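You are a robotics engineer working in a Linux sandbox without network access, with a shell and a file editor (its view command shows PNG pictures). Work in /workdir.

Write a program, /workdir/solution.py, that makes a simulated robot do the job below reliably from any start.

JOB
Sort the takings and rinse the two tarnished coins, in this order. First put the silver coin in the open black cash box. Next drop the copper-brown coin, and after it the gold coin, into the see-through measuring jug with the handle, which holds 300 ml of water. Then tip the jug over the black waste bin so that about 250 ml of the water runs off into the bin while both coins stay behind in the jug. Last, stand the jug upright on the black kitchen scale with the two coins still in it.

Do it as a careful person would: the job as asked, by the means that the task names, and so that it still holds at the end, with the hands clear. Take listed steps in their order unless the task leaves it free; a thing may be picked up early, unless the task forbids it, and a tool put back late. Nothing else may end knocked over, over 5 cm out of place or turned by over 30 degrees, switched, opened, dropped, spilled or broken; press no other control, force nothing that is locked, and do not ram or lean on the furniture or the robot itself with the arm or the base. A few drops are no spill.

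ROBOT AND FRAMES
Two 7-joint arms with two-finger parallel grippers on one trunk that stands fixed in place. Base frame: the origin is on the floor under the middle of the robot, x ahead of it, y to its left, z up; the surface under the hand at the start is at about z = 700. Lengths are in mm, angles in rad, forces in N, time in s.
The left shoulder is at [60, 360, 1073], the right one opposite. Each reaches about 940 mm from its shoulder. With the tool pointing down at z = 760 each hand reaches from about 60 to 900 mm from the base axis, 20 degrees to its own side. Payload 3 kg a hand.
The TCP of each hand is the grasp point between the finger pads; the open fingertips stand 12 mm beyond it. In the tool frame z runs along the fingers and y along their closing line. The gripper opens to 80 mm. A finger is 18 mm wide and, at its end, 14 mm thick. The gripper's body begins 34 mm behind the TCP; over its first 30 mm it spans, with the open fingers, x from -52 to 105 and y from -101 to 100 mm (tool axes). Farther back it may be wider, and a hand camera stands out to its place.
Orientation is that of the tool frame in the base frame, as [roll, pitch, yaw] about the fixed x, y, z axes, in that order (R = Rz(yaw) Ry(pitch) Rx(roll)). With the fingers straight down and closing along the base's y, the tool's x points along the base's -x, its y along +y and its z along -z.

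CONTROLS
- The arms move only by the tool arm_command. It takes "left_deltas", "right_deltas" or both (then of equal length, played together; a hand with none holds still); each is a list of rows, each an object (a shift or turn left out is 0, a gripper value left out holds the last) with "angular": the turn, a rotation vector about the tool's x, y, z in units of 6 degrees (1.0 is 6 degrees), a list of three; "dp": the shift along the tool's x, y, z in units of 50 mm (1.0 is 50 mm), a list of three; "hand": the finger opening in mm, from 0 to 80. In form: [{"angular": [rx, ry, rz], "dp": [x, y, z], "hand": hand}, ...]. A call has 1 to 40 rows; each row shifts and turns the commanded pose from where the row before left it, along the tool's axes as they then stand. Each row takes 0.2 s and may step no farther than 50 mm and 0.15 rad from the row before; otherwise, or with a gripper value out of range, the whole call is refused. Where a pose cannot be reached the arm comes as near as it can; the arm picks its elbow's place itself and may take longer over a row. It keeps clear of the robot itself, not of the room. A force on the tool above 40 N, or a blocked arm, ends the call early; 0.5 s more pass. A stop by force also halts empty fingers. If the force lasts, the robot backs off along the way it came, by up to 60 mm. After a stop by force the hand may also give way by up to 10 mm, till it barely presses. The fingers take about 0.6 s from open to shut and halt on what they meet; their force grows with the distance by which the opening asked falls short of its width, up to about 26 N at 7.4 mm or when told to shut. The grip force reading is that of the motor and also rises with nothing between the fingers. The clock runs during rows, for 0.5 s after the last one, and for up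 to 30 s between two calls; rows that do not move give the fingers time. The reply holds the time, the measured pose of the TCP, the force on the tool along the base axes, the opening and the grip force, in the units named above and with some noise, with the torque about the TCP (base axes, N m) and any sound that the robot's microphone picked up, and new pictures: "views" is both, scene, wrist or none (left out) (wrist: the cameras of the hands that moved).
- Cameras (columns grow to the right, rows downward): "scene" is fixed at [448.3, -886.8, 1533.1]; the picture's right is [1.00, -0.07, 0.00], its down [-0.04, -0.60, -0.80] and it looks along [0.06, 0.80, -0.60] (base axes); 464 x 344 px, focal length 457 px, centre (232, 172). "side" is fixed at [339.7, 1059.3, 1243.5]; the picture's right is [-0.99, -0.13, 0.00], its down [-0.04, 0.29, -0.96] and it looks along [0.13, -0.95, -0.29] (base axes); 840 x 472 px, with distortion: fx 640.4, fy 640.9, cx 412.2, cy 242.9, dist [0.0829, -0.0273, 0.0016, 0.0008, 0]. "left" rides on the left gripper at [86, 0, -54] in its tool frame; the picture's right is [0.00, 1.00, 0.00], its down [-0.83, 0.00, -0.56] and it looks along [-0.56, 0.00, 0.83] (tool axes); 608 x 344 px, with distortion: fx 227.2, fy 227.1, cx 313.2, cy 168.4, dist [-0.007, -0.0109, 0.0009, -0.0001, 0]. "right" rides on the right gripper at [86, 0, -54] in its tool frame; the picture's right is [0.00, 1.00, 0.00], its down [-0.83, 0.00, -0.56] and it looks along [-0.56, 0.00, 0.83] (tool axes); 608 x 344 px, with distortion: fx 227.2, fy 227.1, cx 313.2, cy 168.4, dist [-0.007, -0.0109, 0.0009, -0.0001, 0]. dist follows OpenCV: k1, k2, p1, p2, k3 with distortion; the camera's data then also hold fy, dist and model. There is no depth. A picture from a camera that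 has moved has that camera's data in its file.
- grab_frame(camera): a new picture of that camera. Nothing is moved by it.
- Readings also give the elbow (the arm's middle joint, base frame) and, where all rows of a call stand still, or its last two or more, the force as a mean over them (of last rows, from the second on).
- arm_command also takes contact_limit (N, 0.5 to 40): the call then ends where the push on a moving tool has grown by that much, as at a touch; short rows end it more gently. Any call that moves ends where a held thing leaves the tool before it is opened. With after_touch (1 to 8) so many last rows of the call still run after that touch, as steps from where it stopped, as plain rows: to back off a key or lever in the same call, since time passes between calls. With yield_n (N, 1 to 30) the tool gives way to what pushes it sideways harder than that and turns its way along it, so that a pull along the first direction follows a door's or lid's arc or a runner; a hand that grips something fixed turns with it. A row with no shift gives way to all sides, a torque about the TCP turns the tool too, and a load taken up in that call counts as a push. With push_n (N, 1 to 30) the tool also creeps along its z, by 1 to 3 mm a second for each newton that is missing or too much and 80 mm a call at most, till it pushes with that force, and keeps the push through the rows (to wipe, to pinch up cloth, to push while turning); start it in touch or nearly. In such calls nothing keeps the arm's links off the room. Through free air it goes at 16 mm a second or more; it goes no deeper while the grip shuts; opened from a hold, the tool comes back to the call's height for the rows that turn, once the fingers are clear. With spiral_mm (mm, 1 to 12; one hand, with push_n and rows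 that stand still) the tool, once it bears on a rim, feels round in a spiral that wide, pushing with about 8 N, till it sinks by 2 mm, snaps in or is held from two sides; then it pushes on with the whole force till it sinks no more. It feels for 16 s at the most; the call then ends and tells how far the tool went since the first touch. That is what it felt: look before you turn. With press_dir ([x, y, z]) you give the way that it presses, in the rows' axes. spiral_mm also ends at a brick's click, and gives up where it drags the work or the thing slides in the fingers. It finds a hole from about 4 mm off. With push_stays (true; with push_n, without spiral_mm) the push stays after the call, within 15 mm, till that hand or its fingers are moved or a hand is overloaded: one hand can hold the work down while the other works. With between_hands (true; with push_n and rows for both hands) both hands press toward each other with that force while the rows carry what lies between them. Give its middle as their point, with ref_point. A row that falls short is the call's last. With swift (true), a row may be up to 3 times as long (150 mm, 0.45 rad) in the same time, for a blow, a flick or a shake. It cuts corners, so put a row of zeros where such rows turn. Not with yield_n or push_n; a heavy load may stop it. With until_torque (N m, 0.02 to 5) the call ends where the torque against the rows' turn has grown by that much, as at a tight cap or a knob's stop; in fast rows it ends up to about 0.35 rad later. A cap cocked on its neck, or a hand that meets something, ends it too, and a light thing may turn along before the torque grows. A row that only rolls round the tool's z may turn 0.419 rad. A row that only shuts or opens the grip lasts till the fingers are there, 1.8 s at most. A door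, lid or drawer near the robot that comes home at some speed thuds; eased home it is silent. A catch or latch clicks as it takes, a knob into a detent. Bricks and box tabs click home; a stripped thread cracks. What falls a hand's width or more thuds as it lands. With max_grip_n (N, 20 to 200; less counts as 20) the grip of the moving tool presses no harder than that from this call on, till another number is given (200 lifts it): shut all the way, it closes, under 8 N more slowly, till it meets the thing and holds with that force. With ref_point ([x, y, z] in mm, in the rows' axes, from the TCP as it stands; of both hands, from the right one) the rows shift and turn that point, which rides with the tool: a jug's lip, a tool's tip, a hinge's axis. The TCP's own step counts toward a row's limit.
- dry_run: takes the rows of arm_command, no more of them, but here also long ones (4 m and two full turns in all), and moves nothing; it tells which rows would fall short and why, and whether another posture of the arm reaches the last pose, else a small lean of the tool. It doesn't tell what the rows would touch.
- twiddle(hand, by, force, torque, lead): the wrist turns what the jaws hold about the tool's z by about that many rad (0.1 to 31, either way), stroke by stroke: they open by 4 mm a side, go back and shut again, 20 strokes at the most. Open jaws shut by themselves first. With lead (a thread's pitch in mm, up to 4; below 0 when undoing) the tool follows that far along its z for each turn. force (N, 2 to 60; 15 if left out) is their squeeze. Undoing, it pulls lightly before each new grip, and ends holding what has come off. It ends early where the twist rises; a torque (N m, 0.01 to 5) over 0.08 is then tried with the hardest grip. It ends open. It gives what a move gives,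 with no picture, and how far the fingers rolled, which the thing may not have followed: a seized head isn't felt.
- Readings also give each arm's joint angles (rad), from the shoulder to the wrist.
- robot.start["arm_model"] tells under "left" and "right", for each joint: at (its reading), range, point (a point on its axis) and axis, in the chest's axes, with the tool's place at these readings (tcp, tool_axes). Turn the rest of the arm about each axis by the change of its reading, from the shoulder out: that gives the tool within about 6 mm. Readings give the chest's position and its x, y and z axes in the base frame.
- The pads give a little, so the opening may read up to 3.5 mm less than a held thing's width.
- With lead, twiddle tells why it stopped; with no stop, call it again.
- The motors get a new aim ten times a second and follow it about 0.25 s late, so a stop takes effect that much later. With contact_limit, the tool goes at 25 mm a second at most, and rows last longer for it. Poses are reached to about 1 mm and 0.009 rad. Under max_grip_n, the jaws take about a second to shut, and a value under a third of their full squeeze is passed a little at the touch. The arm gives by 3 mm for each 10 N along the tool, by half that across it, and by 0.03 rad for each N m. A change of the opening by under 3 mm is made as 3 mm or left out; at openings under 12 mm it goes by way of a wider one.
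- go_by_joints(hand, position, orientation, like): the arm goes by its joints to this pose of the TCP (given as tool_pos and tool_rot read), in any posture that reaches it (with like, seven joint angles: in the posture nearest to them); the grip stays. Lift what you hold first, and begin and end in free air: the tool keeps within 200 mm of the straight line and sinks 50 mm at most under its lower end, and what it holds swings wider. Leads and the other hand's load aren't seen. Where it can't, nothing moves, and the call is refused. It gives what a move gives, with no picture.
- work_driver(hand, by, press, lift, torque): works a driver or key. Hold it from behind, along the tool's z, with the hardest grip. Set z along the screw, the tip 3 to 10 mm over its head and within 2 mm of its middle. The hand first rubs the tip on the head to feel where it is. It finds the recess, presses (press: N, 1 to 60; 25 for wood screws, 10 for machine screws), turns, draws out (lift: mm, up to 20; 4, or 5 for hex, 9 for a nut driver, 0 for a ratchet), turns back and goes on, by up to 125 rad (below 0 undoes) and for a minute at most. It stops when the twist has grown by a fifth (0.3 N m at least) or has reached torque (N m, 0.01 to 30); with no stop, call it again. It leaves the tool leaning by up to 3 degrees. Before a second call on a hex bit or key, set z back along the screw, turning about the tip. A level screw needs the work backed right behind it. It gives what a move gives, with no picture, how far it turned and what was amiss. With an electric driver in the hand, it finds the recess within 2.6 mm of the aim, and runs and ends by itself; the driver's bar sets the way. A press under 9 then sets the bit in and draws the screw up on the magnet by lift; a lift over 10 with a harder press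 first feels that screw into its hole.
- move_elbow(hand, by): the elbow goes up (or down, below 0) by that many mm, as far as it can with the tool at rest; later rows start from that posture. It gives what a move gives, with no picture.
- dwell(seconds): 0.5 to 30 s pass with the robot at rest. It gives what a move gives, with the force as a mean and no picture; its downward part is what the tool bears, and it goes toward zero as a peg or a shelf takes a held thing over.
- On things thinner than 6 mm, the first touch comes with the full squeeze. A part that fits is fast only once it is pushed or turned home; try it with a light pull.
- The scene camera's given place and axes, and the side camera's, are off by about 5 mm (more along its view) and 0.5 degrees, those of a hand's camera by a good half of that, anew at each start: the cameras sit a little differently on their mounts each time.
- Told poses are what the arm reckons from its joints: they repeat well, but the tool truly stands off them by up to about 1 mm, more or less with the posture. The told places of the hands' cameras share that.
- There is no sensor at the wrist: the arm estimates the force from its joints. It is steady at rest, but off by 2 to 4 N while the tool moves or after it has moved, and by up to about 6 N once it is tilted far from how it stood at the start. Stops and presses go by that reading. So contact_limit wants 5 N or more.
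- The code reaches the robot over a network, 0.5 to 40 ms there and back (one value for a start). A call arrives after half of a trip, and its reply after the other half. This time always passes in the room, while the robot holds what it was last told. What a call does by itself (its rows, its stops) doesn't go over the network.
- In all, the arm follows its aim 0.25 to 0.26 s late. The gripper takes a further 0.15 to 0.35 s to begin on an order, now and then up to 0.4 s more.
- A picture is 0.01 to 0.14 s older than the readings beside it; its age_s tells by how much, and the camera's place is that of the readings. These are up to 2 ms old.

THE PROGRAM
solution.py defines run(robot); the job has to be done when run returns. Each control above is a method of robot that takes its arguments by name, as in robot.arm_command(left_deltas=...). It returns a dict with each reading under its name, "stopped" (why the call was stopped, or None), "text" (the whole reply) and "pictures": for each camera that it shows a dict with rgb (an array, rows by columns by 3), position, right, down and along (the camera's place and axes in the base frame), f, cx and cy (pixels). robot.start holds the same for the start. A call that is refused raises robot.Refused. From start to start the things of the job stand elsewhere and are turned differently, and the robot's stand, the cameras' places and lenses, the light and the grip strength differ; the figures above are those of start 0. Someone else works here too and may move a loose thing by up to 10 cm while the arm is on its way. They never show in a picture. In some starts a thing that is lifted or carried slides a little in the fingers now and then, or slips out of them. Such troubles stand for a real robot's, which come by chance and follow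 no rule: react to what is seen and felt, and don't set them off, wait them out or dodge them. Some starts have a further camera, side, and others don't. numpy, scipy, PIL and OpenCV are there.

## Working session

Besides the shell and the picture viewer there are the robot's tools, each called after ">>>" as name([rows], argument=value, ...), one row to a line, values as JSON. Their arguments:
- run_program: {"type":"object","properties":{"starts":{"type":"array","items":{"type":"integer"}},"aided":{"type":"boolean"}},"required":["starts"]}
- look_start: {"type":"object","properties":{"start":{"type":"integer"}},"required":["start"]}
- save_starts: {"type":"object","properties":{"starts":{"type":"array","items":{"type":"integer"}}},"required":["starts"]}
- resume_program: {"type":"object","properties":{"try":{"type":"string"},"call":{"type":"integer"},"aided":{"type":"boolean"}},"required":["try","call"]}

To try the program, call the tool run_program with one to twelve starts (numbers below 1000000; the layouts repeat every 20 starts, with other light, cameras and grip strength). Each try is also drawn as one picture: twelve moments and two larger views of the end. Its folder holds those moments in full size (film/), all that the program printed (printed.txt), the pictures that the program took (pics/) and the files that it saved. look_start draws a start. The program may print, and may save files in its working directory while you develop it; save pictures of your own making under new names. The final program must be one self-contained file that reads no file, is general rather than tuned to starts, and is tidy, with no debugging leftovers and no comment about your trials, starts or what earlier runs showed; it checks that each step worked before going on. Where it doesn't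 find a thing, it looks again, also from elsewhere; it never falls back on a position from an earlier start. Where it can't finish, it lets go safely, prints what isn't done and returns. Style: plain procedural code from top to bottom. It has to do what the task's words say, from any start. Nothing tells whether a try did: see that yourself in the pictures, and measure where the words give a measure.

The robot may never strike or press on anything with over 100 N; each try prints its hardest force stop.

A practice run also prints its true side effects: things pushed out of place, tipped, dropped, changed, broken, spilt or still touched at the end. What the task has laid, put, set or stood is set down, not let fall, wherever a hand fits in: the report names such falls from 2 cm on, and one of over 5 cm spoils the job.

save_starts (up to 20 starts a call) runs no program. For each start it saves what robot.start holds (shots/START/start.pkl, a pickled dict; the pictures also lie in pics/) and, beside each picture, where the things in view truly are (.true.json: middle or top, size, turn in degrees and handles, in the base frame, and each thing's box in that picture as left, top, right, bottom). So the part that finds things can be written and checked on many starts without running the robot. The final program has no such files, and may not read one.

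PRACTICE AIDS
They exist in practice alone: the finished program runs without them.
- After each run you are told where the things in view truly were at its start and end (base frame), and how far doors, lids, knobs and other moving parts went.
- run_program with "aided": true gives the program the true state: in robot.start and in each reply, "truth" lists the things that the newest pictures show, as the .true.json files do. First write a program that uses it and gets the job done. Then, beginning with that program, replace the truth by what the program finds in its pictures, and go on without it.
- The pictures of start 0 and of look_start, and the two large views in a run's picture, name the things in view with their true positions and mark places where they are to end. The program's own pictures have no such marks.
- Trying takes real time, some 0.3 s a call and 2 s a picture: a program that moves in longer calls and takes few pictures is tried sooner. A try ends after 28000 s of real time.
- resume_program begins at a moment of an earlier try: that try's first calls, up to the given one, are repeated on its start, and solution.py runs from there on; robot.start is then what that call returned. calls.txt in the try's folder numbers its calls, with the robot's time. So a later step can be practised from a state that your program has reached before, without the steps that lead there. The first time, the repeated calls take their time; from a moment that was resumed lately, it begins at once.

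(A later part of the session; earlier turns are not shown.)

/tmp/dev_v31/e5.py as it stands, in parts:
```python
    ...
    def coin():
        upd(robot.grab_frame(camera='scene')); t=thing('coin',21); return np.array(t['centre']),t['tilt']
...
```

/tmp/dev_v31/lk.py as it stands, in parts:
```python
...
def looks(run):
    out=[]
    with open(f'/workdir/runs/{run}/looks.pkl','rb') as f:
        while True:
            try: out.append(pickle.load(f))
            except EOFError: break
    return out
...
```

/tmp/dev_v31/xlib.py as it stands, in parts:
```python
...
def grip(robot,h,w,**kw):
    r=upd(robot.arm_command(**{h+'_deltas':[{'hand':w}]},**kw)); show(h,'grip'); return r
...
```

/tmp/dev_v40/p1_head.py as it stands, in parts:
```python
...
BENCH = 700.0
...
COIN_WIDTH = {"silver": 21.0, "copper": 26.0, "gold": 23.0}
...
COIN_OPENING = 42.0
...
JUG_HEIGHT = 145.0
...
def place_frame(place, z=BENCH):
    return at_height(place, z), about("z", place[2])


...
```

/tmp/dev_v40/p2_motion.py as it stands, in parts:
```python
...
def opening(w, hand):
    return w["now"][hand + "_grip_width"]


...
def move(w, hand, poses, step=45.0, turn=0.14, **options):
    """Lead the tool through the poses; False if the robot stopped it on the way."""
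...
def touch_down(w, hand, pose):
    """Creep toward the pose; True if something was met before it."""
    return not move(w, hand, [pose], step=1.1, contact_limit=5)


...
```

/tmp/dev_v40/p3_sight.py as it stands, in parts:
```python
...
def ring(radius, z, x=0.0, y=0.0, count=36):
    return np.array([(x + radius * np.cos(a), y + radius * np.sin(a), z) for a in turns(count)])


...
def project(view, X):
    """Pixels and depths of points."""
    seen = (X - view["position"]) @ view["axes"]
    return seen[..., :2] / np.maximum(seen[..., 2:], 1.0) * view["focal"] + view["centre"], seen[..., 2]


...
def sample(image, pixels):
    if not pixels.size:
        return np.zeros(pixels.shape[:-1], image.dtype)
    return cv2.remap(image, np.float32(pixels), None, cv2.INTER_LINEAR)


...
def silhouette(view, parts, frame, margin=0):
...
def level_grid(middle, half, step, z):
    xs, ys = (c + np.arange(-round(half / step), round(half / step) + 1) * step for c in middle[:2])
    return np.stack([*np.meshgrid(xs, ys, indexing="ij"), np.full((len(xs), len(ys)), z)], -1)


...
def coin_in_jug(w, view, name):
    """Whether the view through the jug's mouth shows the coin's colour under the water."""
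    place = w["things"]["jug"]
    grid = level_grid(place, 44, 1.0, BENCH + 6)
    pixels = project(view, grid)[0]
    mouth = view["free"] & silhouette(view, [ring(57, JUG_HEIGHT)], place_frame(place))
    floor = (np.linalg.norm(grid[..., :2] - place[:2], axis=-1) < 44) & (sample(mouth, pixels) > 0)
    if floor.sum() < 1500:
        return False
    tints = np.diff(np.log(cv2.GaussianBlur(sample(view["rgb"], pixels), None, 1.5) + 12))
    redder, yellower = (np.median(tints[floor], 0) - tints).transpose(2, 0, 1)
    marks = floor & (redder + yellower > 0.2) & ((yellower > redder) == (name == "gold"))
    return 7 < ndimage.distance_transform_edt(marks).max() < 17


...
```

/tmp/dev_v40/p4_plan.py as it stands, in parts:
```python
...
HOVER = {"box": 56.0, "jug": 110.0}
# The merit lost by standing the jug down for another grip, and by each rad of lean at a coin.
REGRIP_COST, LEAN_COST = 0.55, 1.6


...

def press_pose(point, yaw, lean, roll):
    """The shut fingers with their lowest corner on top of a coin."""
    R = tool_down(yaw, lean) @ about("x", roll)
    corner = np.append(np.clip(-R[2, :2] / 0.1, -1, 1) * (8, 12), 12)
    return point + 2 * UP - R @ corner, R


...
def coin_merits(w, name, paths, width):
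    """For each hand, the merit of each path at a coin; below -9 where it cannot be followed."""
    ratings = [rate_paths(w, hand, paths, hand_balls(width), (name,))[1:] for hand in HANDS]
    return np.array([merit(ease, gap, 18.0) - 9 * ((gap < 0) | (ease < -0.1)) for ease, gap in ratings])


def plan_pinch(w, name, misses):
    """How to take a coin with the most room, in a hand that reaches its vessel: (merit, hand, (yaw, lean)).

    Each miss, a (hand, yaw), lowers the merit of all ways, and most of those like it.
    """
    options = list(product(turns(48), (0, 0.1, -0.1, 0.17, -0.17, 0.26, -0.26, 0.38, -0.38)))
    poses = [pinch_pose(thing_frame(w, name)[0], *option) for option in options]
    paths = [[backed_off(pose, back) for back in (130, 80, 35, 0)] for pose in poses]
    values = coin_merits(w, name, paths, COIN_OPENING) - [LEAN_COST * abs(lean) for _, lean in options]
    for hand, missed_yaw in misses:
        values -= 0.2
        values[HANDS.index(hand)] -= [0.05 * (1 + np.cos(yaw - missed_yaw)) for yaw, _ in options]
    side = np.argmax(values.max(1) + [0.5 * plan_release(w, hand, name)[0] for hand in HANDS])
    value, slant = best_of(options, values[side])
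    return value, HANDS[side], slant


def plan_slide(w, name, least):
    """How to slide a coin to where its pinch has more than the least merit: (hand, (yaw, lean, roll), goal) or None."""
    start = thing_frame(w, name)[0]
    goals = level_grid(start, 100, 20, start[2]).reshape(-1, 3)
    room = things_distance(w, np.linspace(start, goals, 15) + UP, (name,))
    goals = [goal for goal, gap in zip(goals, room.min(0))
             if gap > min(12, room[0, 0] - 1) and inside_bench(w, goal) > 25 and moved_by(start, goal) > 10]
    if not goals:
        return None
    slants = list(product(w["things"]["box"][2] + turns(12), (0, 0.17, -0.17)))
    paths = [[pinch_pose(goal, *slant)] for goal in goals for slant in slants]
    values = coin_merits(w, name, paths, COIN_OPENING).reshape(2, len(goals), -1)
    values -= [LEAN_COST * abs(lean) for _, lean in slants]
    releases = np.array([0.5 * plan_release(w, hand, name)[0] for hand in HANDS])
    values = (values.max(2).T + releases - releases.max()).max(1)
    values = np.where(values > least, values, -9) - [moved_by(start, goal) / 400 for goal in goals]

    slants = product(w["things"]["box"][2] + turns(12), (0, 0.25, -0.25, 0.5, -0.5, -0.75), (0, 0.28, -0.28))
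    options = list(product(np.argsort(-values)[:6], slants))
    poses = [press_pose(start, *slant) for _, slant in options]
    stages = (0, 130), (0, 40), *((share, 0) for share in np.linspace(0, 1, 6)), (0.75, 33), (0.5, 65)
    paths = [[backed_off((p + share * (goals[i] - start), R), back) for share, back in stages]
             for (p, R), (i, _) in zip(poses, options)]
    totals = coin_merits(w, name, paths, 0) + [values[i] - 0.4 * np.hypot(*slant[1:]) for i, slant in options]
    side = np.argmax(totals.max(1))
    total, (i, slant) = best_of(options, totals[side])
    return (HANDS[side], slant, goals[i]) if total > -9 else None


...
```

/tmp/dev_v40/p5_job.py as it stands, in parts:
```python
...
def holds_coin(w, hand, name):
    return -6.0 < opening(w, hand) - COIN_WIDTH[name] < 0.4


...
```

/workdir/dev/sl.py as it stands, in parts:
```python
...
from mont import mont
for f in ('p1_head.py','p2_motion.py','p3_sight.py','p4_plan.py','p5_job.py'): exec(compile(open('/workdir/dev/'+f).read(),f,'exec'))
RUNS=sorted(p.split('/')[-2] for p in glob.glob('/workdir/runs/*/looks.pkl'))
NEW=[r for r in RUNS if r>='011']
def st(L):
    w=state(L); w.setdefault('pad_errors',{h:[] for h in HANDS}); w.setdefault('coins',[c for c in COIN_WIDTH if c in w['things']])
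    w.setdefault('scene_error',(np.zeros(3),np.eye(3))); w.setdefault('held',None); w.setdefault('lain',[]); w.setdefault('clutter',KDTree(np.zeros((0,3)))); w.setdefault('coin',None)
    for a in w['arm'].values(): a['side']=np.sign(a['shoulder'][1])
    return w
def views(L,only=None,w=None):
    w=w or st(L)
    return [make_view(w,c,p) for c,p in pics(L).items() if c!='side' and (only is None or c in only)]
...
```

View /workdir/runs/040_start137/film.png

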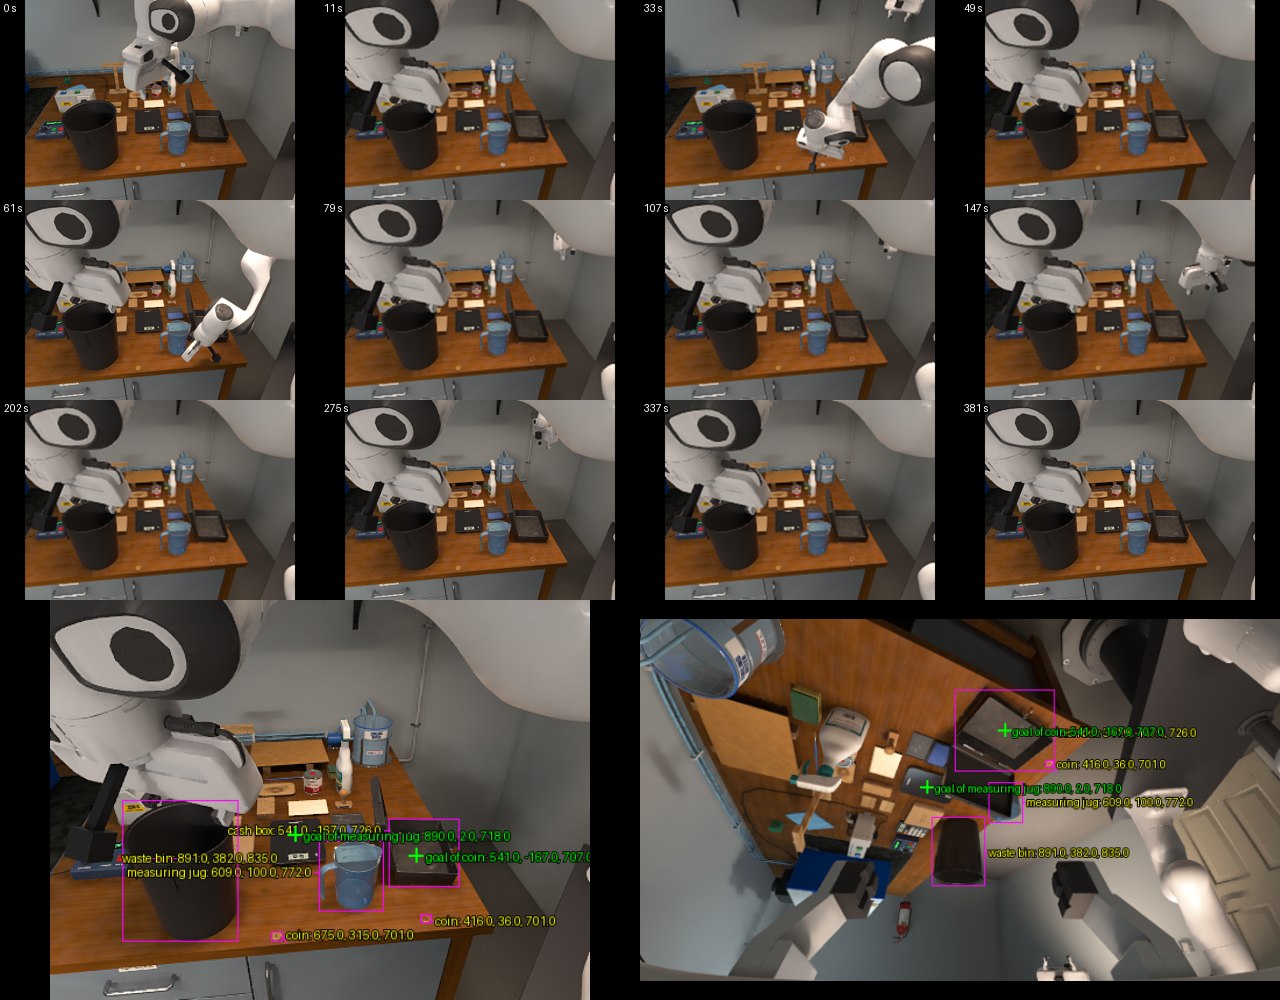

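View /workdir/runs/040_start143/film.png

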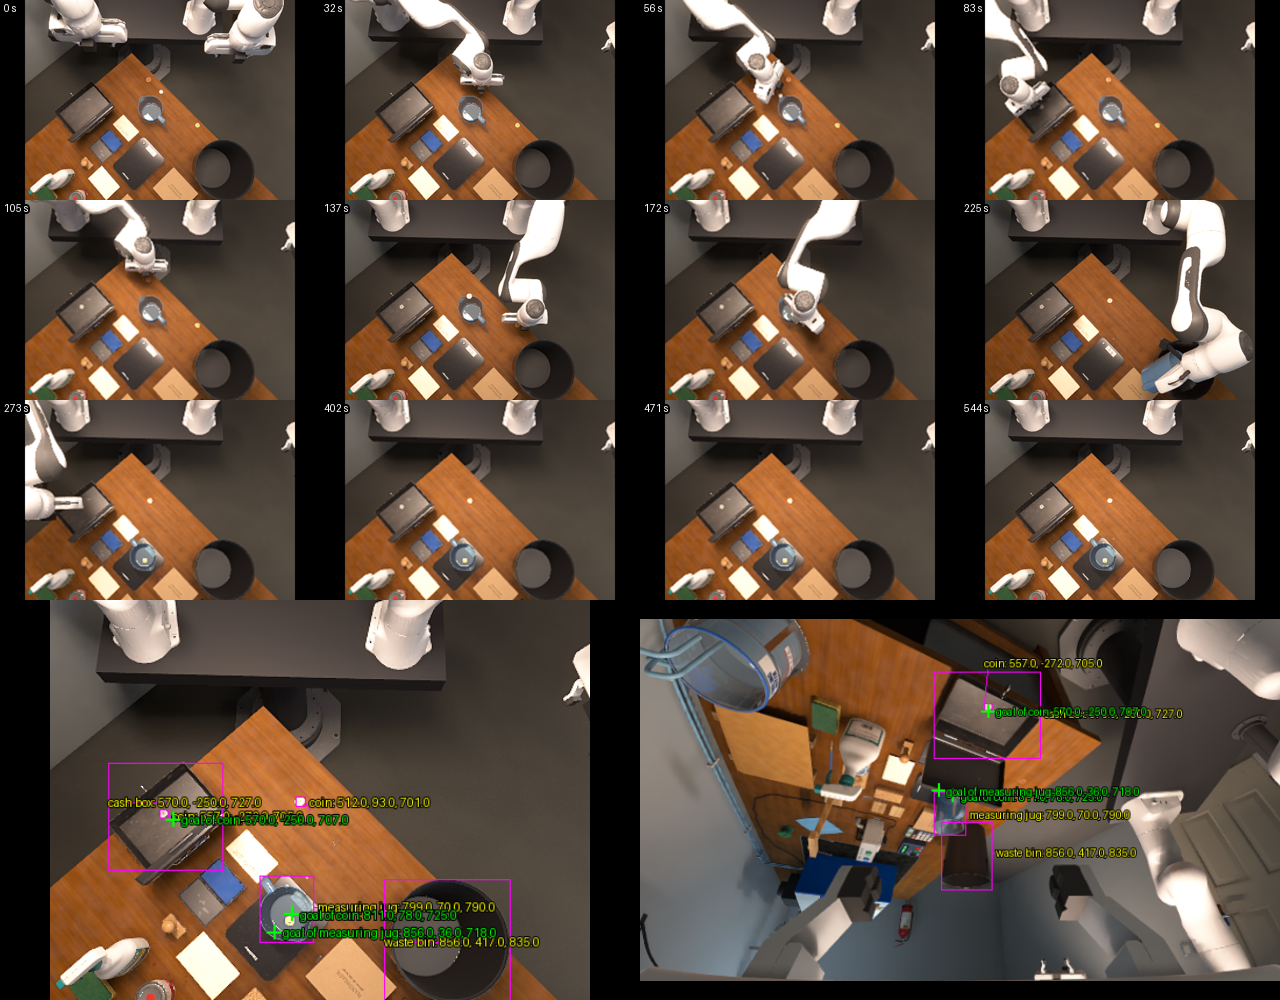

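```bash
cd /workdir/dev; cat > ../solution.py <<'E'
def run(robot):
    def show(r):
        print([(k, r[k]) for k in r if k.startswith("left_") and k.split("_", 1)[1] in ("tool_pos", "tool_rot", "ft_force", "grip_width", "grasp_force")], r["stopped"])
        print([(t["centre"], t.get("tilt")) for t in (r.get("truth") or {"things": []})["things"] if t["name"] == "coin"] if isinstance(r.get("truth"), dict) else [(t["centre"], t.get("tilt")) for t in r.get("truth") or [] if t["name"] == "coin"])
    show(robot.start)
    robot.grab_frame(camera="left")
    show(robot.arm_command(left_deltas=[{"hand": 0}], views="wrist"))
E
ls ../runs/040_start137/pics | grep png | head -20 | tr '\n' ' '; ls ../runs/040_start143/pics | grep png | sed -n 28,75p | tr '\n' ' '; cat > m8.py <<'E'
import re,glob,numpy as np
rows=[]
for f in sorted(glob.glob('/workdir/runs/0[1-3]*/trace.txt')):
    L=[l for l in open(f) if re.match(r'\d+ ',l)]
    for i,l in enumerate(L[:-2]):
        if 'touch_down' in l and 'pick_up' in l and 'set_opening' in L[i+1]:
            v=[eval(x) for x in re.findall(r'\[[-\d., e]+\]',l)]; lean=abs(v[1][1]); z=v[0][2]-700-12*np.cos(lean)-9*np.sin(lean)
            if z>3.6: z-=4
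            row=re.search(r'stopped in row (\d+)',l); n=int(l.split()[4])
            wd=float(re.search(r' w ([\d.]+)',L[i+1]).group(1)); wd2=float(re.search(r' w ([\d.]+)',L[i+2]).group(1))
            rows.append((f.split('/')[3],l.split()[0],l.split()[3],round(lean,2),round(z,1),int(row.group(1)) if row else -1,n,wd,wd2,'STOP' if 'stopped' in L[i+1] else '', L[i+2].split()[2][:12]))
z=np.array([r[4] for r in rows]); print(len(rows),np.percentile(z,[0,1,5,25,50,75,95,99,100]))
for lo,hi in ((0,.05),(.05,.13),(.13,.2),(.2,.3),(.3,1)):
    s=[r for r in rows if lo<=r[3]<hi]; print(lo,len(s),np.percentile([r[4] for r in s],[0,5,50,95,100]) if s else '',sum(r[10].startswith('set') or r[7]<17 or r[8]<17 for r in s))
for r in rows:
    if r[4]>1.5 or r[10].startswith('set') or r[7]<17 or r[8]<17 or r[9]: print(r)
E
python3 m8.py
```

```text
000_left.png 000_right.png 000_scene.png 000_side.png 001_scene.png 002_left.png 003_right.png 007_left.png 009_left.png 013_right.png 016_right.png 022_scene.png 023_left.png 024_right.png 026_left.png 028_left.png 041_scene.png 042_left.png 043_right.png 045_right.png 072_left.png 073_right.png 075_right.png 077_right.png 087_right.png 090_scene.png 091_left.png 092_right.png 094_right.png 096_right.png 110_right.png 112_right.png 117_scene.png 118_left.png 119_right.png 121_left.png 123_left.png 132_scene.png 133_left.png 134_right.png 141_left.png 146_left.png 148_left.png 161_left.png 165_left.png 167_left.png 174_left.png 176_left.png 177_scene.png 178_right.png 181_scene.png 182_right.png 183_left.png 185_left.png 187_left.png 189_left.png 200_scene.png 201_left.png 202_right.png 204_left.png 206_left.png 209_right.png 212_right.png 215_left.png 218_left.png 221_right.png 223_right.png 227_left.png 251 [-0.4  -0.2  -0.05  0.3   0.4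   0.6   1.5   1.75  1.8 ]
0 190 [-0.3  0.   0.5  1.4  1.8] 15
0.05 33 [-0.2   0.1   0.5   1.64  1.7 ] 10
0.13 3 [-0.2  -0.15  0.3   0.39  0.4 ] 0
0.2 10 [0.1   0.145 0.4   0.555 0.6  ] 0
0.3 15 [-0.4  -0.19  0.3   0.5   0.5 ] 1
('011_start50', '89', 'right', 0.55, np.float64(-0.4), 9, 11, 21.6, 0.0, '', 'move<pick_up')
('038_start200', '127', 'left', 0.0, np.float64(1.7), 10, 15, 0.0, 41.7, '', 'set_opening<')
('038_start200', '142', 'left', 0.0, np.float64(1.8), 10, 15, 0.0, 41.4, '', 'set_opening<')
('038_start200', '165', 'right', 0.1, np.float64(1.5), 9, 14, 0.0, 42.3, '', 'set_opening<')
('038_start200', '179', 'left', 0.1, np.float64(1.7), 9, 14, 0.0, 41.7, '', 'set_opening<')
('038_start200', '208', 'right', 0.0, np.float64(1.3), 11, 14, 0.0, 41.7, '', 'set_opening<')
('038_start200', '222', 'right', 0.1, np.float64(1.5), 11, 15, 0.0, 42.3, '', 'set_opening<')
('038_start200', '236', 'right', 0.1, np.float64(1.4), 9, 14, 0.0, 42.3, '', 'set_opening<')
('038_start200', '249', 'right', 0.1, np.float64(1.7), 10, 14, 0.0, 42.3, '', 'set_opening<')
('038_start200', '263', 'right', 0.1, np.float64(1.5), 11, 15, 0.0, 41.7, '', 'set_opening<')
('038_start200', '298', 'right', 0.01, np.float64(1.8), 9, 14, 5.1, 42.3, 'STOP', 'set_opening<')
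('038_start200', '312', 'right', 0.0, np.float64(1.4), 9, 14, 0.0, 42.3, '', 'set_opening<')
('038_start200', '326', 'right', 0.0, np.float64(1.4), 11, 14, 0.0, 42.3, '', 'set_opening<')
('038_start200', '340', 'right', 0.0, np.float64(1.5), 10, 14, 0.0, 41.7, '', 'set_opening<')
('038_start200', '369', 'right', 0.0, np.float64(1.8), 9, 14, 0.0, 42.0, '', 'set_opening<')
('038_start200', '382', 'right', 0.0, np.float64(1.5), 11, 15, 0.0, 41.7, '', 'set_opening<')
('038_start200', '396', 'right', 0.1, np.float64(1.3), 10, 15, 8.1, 41.4, '', 'set_opening<')
('038_start200', '411', 'right', 0.1, np.float64(1.4), 9, 14, 0.0, 42.0, '', 'set_opening<')
('038_start200', '445', 'right', 0.0, np.float64(1.4), 11, 14, 0.0, 42.3, '', 'set_opening<')
('038_start200', '460', 'right', 0.0, np.float64(1.2), 9, 14, 0.0, 41.4, 'STOP', 'set_opening<')
('038_start200', '475', 'right', 0.1, np.float64(1.6), 8, 15, 0.0, 41.7, '', 'set_opening<')
('038_start200', '488', 'right', 0.1, np.float64(1.6), 10, 14, 0.0, 41.7, '', 'set_opening<')
('038_start200', '503', 'right', 0.0, np.float64(1.4), 10, 14, 12.3, 42.0, 'STOP', 'set_opening<')
('038_start200', '532', 'right', 0.0, np.float64(1.4), 10, 14, 0.0, 42.0, '', 'set_opening<')
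('038_start200', '547', 'right', 0.0, np.float64(1.5), 9, 14, 24.9, 24.9, 'STOP', 'move<pick_up')
('038_start200', '580', 'right', 0.0, np.float64(1.5), 9, 15, 0.0, 42.0, '', 'set_opening<')
('038_start200', '595', 'right', 0.0, np.float64(1.4), 9, 14, 24.9, 25.2, 'STOP', 'move<pick_up')
('038_start200', '623', 'right', 0.0, np.float64(1.5), 10, 14, 0.0, 42.3, '', 'set_opening<')
```

>>> resume_program(try="040_start137", call=25, aided=true)

```text
start 137: the program ran to its end; ended at 42 s after 2 calls; force stops 0; side effects: coin on the floor; picture: runs/042_start137/film.png
truly, at the start (base frame, mm): coin middle [515.0, 161.0, 701.0], turned 92.0 degrees; cash box middle [541.0, -167.0, 726.0], turned -54.0 degrees; coin middle [416.0, 36.0, 701.0], turned 104.0 degrees; measuring jug middle [609.0, 100.0, 772.0], turned 61.0 degrees; coin middle [675.0, 315.0, 701.0], turned -135.0 degrees; waste bin middle [891.0, 382.0, 835.0], turned -135.0 degrees; kitchen scale pan top [890.0, 2.0, 718.0], turned -135.0 degrees
truly, at the end (base frame, mm): coin middle [425.0, 286.0, 12.0], turned -88.0 degrees; cash box middle [541.0, -167.0, 726.0], turned -54.0 degrees; coin middle [416.0, 36.0, 701.0], turned 104.0 degrees; measuring jug middle [609.0, 100.0, 772.0], turned 61.0 degrees; coin middle [675.0, 315.0, 701.0], turned -135.0 degrees; waste bin middle [891.0, 382.0, 835.0], turned -135.0 degrees; kitchen scale pan top [890.0, 2.0, 718.0], turned -135.0 degrees; plywood card middle [700.0, -64.0, 701.0], turned -135.0 degrees; kitchen scale tare button middle [777.0, 36.0, 719.0], slid to -0.0 (shut 0.0, open 2.0); cash box lid middle [646.0, -90.0, 834.0], turned to 105.0 degrees (shut 0.0, open 105.0); cupboard door middle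 [548.0, 175.0, 376.0], turned to 0.0 degrees (shut 0.0, open 110.0); kitchen scale middle [877.0, 14.0, 709.0], turned -135.0 degrees; cash box key middle [457.0, -230.0, 732.0], turned to 0.0 degrees (shut 0.0, open 90.0); ink pad middle [795.0, -159.0, 708.0], turned -135.0 degrees
truly, parts that move: cash box lid turns from 0 (shut) to 105 (open) degrees: 105 at the start, 105 to 105 on the way, 105 at the end; kitchen scale tare button slides from 0 (shut) to 2 (open) mm: -0 at the start, -0 to -0 on the way, -0 at the end; cash box key turns from 0 (shut) to 90 (open) degrees: 0 at the start, 0 to 0 on the way, 0 at the end; cupboard door turns from 0 (shut) to 110 (open) degrees: 0 at the start, 0 to 0 on the way, 0 at the end
[('left_tool_pos', [516.7, 154.7, 715.0]), ('left_tool_rot', [3.14, 0.379, 1.829]), ('left_ft_force', [-0.7, -0.1, -0.4]), ('left_grip_width', 42.1), ('left_grasp_force', 0.1)] stopped in row 9 (left hand): the force on the tool changed by as much as was asked; the commanded pose now lies on the row's line, as far along as the tool got
[([515.0, 161.0, 701.0], 0), ([416.0, 36.0, 701.0], 0), ([675.0, 315.0, 701.0], 0)]
[('left_tool_pos', [516.8, 154.7, 715.0]), ('left_tool_rot', [3.14, 0.379, 1.829]), ('left_ft_force', [-0.8, -0.1, -0.5]), ('left_grip_width', 0.0), ('left_grasp_force', 31.3)] None
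[([425.0, 284.0, 11.0], 109), ([416.0, 36.0, 701.0], 0), ([675.0, 315.0, 701.0], 0)]
```

```bash
cd /workdir/dev; python3 - <<'E'
import cv2,numpy as np,glob
d='/workdir/runs/040_start143/pics/'
print(' '.join(sorted(p.split('/')[-1][:-4] for p in glob.glob(d+'2[0-7]*.png'))))
ims=[cv2.imread(d+n+'.png') for n in ('110_right','112_right')]
cv2.imwrite('/workdir/v/m1.png',np.hstack([cv2.resize(i[:,100:520],None,fx=1.9,fy=1.9,interpolation=cv2.INTER_CUBIC) for i in ims]))
E
cat > ../solution.py <<'E'
def run(robot):
    def show(r):
        print([(k, r[k]) for k in r if k.startswith("right_") and k.split("_", 1)[1] in ("tool_pos", "tool_rot", "ft_force", "grip_width", "grasp_force")], r["stopped"])
    show(robot.start)
    for _ in range(3):
        show(robot.arm_command(right_deltas=[{"dp": [0, 0, 1.1 / 50]}] * 8, contact_limit=5))
    show(robot.arm_command(right_deltas=[{"hand": 0}]))
    show(robot.arm_command(right_deltas=[{"dp": [0, 0, -0.1]}] * 3))
E
```

```text
200_scene 201_left 202_right 204_left 206_left 209_right 212_right 215_left 218_left 221_right 223_right 227_left 230_left 233_right 237_right 238_scene 239_left 240_right 243_left 245_left 248_right 250_right 254_left 256_left 259_right 261_right 265_left 268_left 271_right 275_right 276_scene 277_left 278_right
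```

View /workdir/v/m1.png

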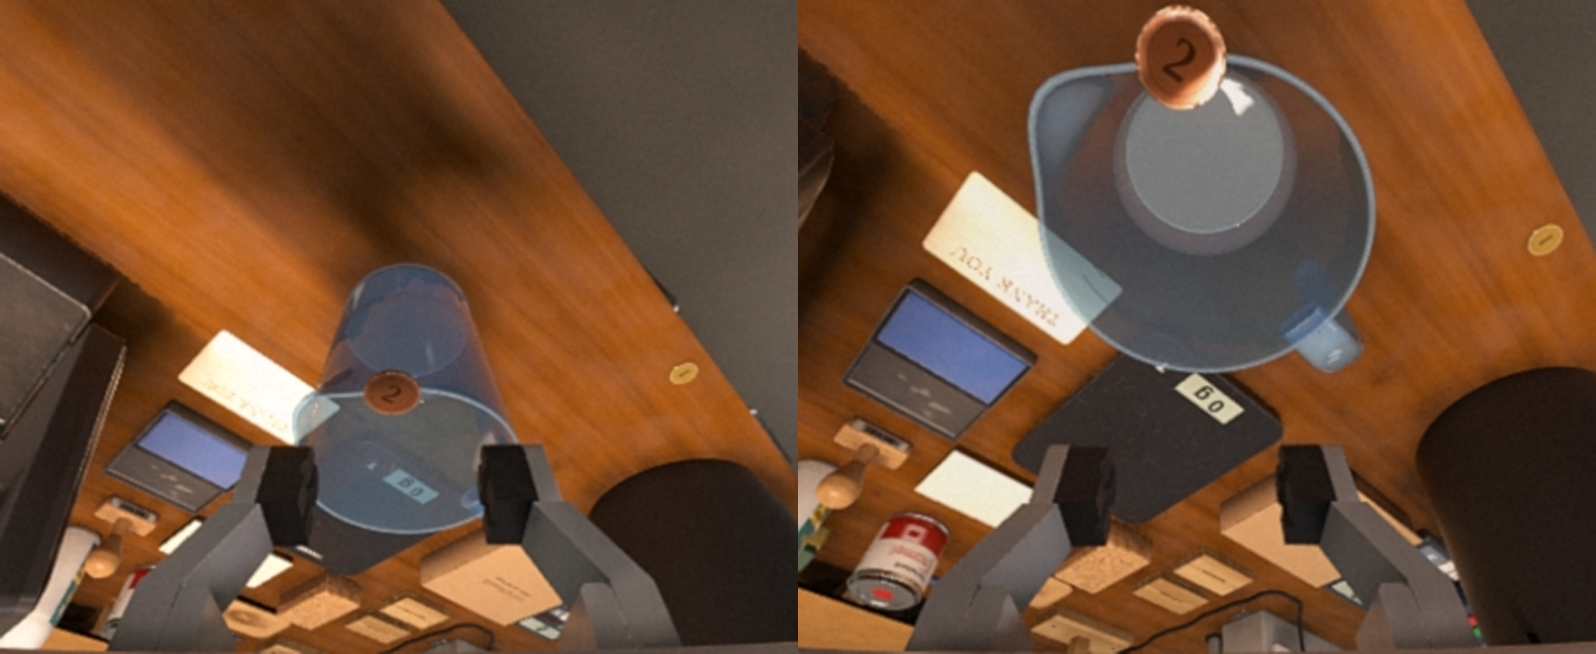

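>>> resume_program(try="040_start141", call=24)

```text
start 141: the program ran to its end; ended at 43 s after 5 calls; force stops 0; side effects: coin is still touched; picture: runs/043_start141/film.png
truly, at the start (base frame, mm): coin middle [401.0, 26.0, 701.0], turned -22.0 degrees; cash box middle [540.0, -311.0, 726.0], turned -35.0 degrees; coin middle [322.0, -39.0, 701.0], turned -135.0 degrees; measuring jug middle [522.0, -9.0, 772.0], turned 48.0 degrees; coin middle [605.0, 244.0, 701.0], turned -135.0 degrees; waste bin middle [820.0, 311.0, 835.0], turned -135.0 degrees; kitchen scale pan top [819.0, -69.0, 718.0], turned -135.0 degrees; cash box lid middle [616.0, -205.0, 834.0], turned to 105.0 degrees (shut 0.0, open 105.0)
truly, at the end (base frame, mm): coin middle [400.0, 26.0, 716.0], turned -19.0 degrees; cash box middle [540.0, -311.0, 726.0], turned -35.0 degrees; coin middle [322.0, -39.0, 701.0], turned -135.0 degrees; measuring jug middle [522.0, -9.0, 772.0], turned 48.0 degrees; coin middle [605.0, 244.0, 701.0], turned -135.0 degrees; waste bin middle [820.0, 311.0, 835.0], turned -135.0 degrees; kitchen scale pan top [819.0, -69.0, 718.0], turned -135.0 degrees; plywood card middle [629.0, -134.0, 701.0], turned -135.0 degrees; kitchen scale tare button middle [706.0, -35.0, 719.0], slid to -0.0 (shut 0.0, open 2.0); cash box lid middle [616.0, -205.0, 834.0], turned to 105.0 degrees (shut 0.0, open 105.0); cupboard door middle [478.0, 104.0, 376.0], turned to 0.0 degrees (shut 0.0, open 110.0); ink pad middle [725.0, -229.0, 708.0], turned -135.0 degrees; kitchen scale middle [806.0, -56.0, 709.0], turned -135.0 degrees
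truly, parts that move: cash box lid turns from 0 (shut) to 105 (open) degrees: 105 at the start, 105 to 105 on the way, 105 at the end; kitchen scale tare button slides from 0 (shut) to 2 (open) mm: -0 at the start, -0 to -0 on the way, -0 at the end; cupboard door turns from 0 (shut) to 110 (open) degrees: 0 at the start, 0 to 0 on the way, 0 at the end
[('right_tool_pos', [403.3, 26.8, 714.8]), ('right_tool_rot', [-3.141, 0.096, -2.885]), ('right_ft_force', [-0.6, 1.8, -1.9]), ('right_grip_width', 42.0), ('right_grasp_force', 0.0)] stopped in row 7 (right hand): the force on the tool changed by as much as was asked; the commanded pose now lies on the row's line, as far along as the tool got
[('right_tool_pos', [404.4, 26.7, 713.0]), ('right_tool_rot', [-3.141, 0.096, -2.885]), ('right_ft_force', [-0.3, 0.4, -0.7]), ('right_grip_width', 42.0), ('right_grasp_force', 0.1)] stopped in row 5 (right hand): the force on the tool changed by as much as was asked; the commanded pose now lies on the row's line, as far along as the tool got
[('right_tool_pos', [404.4, 26.7, 713.0]), ('right_tool_rot', [-3.141, 0.096, -2.885]), ('right_ft_force', [-0.2, 0.3, -0.9]), ('right_grip_width', 42.0), ('right_grasp_force', 0.1)] stopped in row 3 (right hand): the force on the tool changed by as much as was asked; the commanded pose now lies on the row's line, as far along as the tool got
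[('right_tool_pos', [404.3, 26.7, 713.0]), ('right_tool_rot', [-3.141, 0.096, -2.885]), ('right_ft_force', [-0.1, 0.5, -1.0]), ('right_grip_width', 42.0), ('right_grasp_force', 0.1)] stopped in row 3 (right hand): the force on the tool changed by as much as was asked; the commanded pose now lies on the row's line, as far along as the tool got
[('right_tool_pos', [404.3, 26.7, 713.0]), ('right_tool_rot', [-3.141, 0.096, -2.885]), ('right_ft_force', [-0.7, 1.4, -1.2]), ('right_grip_width', 19.8), ('right_grasp_force', 31.0)] None
[('right_tool_pos', [402.9, 26.6, 727.7]), ('right_tool_rot', [-3.141, 0.096, -2.885]), ('right_ft_force', [-0.8, 0.9, -0.5]), ('right_grip_width', 19.8), ('right_grasp_force', 31.1)] None
```

```bash
cd /workdir/dev; cat > /tmp/ed.py <<'E'
def sub(f,a,b):
    s=open(f).read(); assert s.count(a)==1,(f,a,s.count(a)); open(f,'w').write(s.replace(a,b))
sub('p2_motion.py','''    """Creep toward the pose; True if something was met before it."""
    return not move(w, hand, [pose], step=1.1, contact_limit=5)
''','''    """Creep toward the pose; True if something was met before it, and met again, as the force reading is rough."""
    return not any(move(w, hand, [pose], step=1.1, contact_limit=5) for _ in range(2))
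''')
sub('p5_job.py','''    return -6.0 < opening(w, hand) - COIN_WIDTH[name] < 0.4
''','''    return -6.0 < opening(w, hand) - COIN_WIDTH[name] < 0.4 and w["now"][hand + "_grasp_force"] > 8
''')
sub('p4_plan.py','''    values = coin_merits(w, name, paths, COIN_OPENING) - [LEAN_COST * abs(lean) for _, lean in options]
''','''    values = coin_merits(w, name, paths, COIN_OPENING) - [lean_cost(lean) for _, lean in options]
''')
sub('p4_plan.py','''    values -= [LEAN_COST * abs(lean) for _, lean in slants]
''','''    values -= [lean_cost(lean) for _, lean in slants]
''')
sub('p4_plan.py','''# The merit lost by standing the jug down for another grip, and by each rad of lean at a coin.
REGRIP_COST, LEAN_COST = 0.55, 1.6
''','''# The merit lost by standing the jug down for another grip.
REGRIP_COST = 0.55
''')
sub('p4_plan.py','''def press_pose(''','''def lean_cost(lean):
    """Fingers that lean far meet a coin with their corners alone, and may squeeze it out."""
    return 1.6 * abs(lean) + 0.75 * (abs(lean) > 0.2)


def press_pose(''')
sub('p3_sight.py','''    return 7 < ndimage.distance_transform_edt(marks).max() < 17
''','''    depths, labels = ndimage.distance_transform_edt(marks), ndimage.label(ndimage.binary_opening(marks, iterations=3))[0]
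    mark = np.argwhere(labels == labels.flat[depths.argmax()])
    return depths.max() > 7 and cv2.minEnclosingCircle(mark)[1] < 18
''')
E
python3 /tmp/ed.py; cat > m9.py <<'E'
from sl import *
from multiprocessing import Pool
cv2.setNumThreads(1)
def measure(w, view, name):
    place = w["things"]["jug"]
    grid = level_grid(place, 44, 1.0, BENCH + 6)
    pixels = project(view, grid)[0]
    mouth = view["free"] & silhouette(view, [ring(57, JUG_HEIGHT)], place_frame(place))
    floor = (np.linalg.norm(grid[..., :2] - place[:2], axis=-1) < 44) & (sample(mouth, pixels) > 0)
    if floor.sum() < 1500: return None
    tints = np.diff(np.log(cv2.GaussianBlur(sample(view["rgb"], pixels), None, 1.5) + 12))
    redder, yellower = (np.median(tints[floor], 0) - tints).transpose(2, 0, 1)
    marks = floor & (redder + yellower > 0.2) & ((yellower > redder) == (name == "gold"))
    depths, labels = ndimage.distance_transform_edt(marks), ndimage.label(ndimage.binary_opening(marks, iterations=3))[0]
    mark = np.argwhere(labels == labels.flat[depths.argmax()])
    return depths.max(), cv2.minEnclosingCircle(np.int32(mark))[1], floor.sum(), np.uint8(sample(view["rgb"], pixels)[...,::-1]*(0.5+0.5*floor[...,None]))
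def job(run):
    out=[]
    for i,L in enumerate(looks(run)):
        if L['tag']=='coin_arrived' and L['name'] in ('copper','gold'):
            w=st(L); m=measure(w,views(L)[0],L['name']); t=L['raw'].get(L['name'])
            if m: out.append((run,i,L['name'],t and np.linalg.norm(t['centre'][:2]-w['things']['jug'][:2])<48,*m))
    return out
if __name__=='__main__':
    R=sum(Pool(2).map(job,NEW,1),[]); pickle.dump(R,open('/tmp/m9.pkl','wb'))
    I=[r for r in R if r[3]]; print(len(R),len(I),np.percentile([r[4] for r in I],[0,5,50,95,100]),np.percentile([r[5] for r in I if r[4]>7],[0,5,50,95,100]))
    for r in R:
        if r[3] and (r[4]<=7 or r[5]>15.5) or not r[3] and r[4]>5: print(r[:7])
E
python3 m9.py
```

```text
125 76 [ 2.    6.98 12.21 13.45 13.89] [11.6  11.96 12.82 13.93 14.22]
('038_start201', 164, 'gold', np.True_, np.float64(3.1622776601683795), 4.609872341156006, np.int64(6006))
('038_start201', 165, 'gold', np.True_, np.float64(2.8284271247461903), 5.2202534675598145, np.int64(6073))
('038_start201', 167, 'gold', np.True_, np.float64(2.0), 62.225494384765625, np.int64(6073))
('039_start206', 59, 'copper', np.True_, np.float64(2.0), 62.225494384765625, np.int64(4726))
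```

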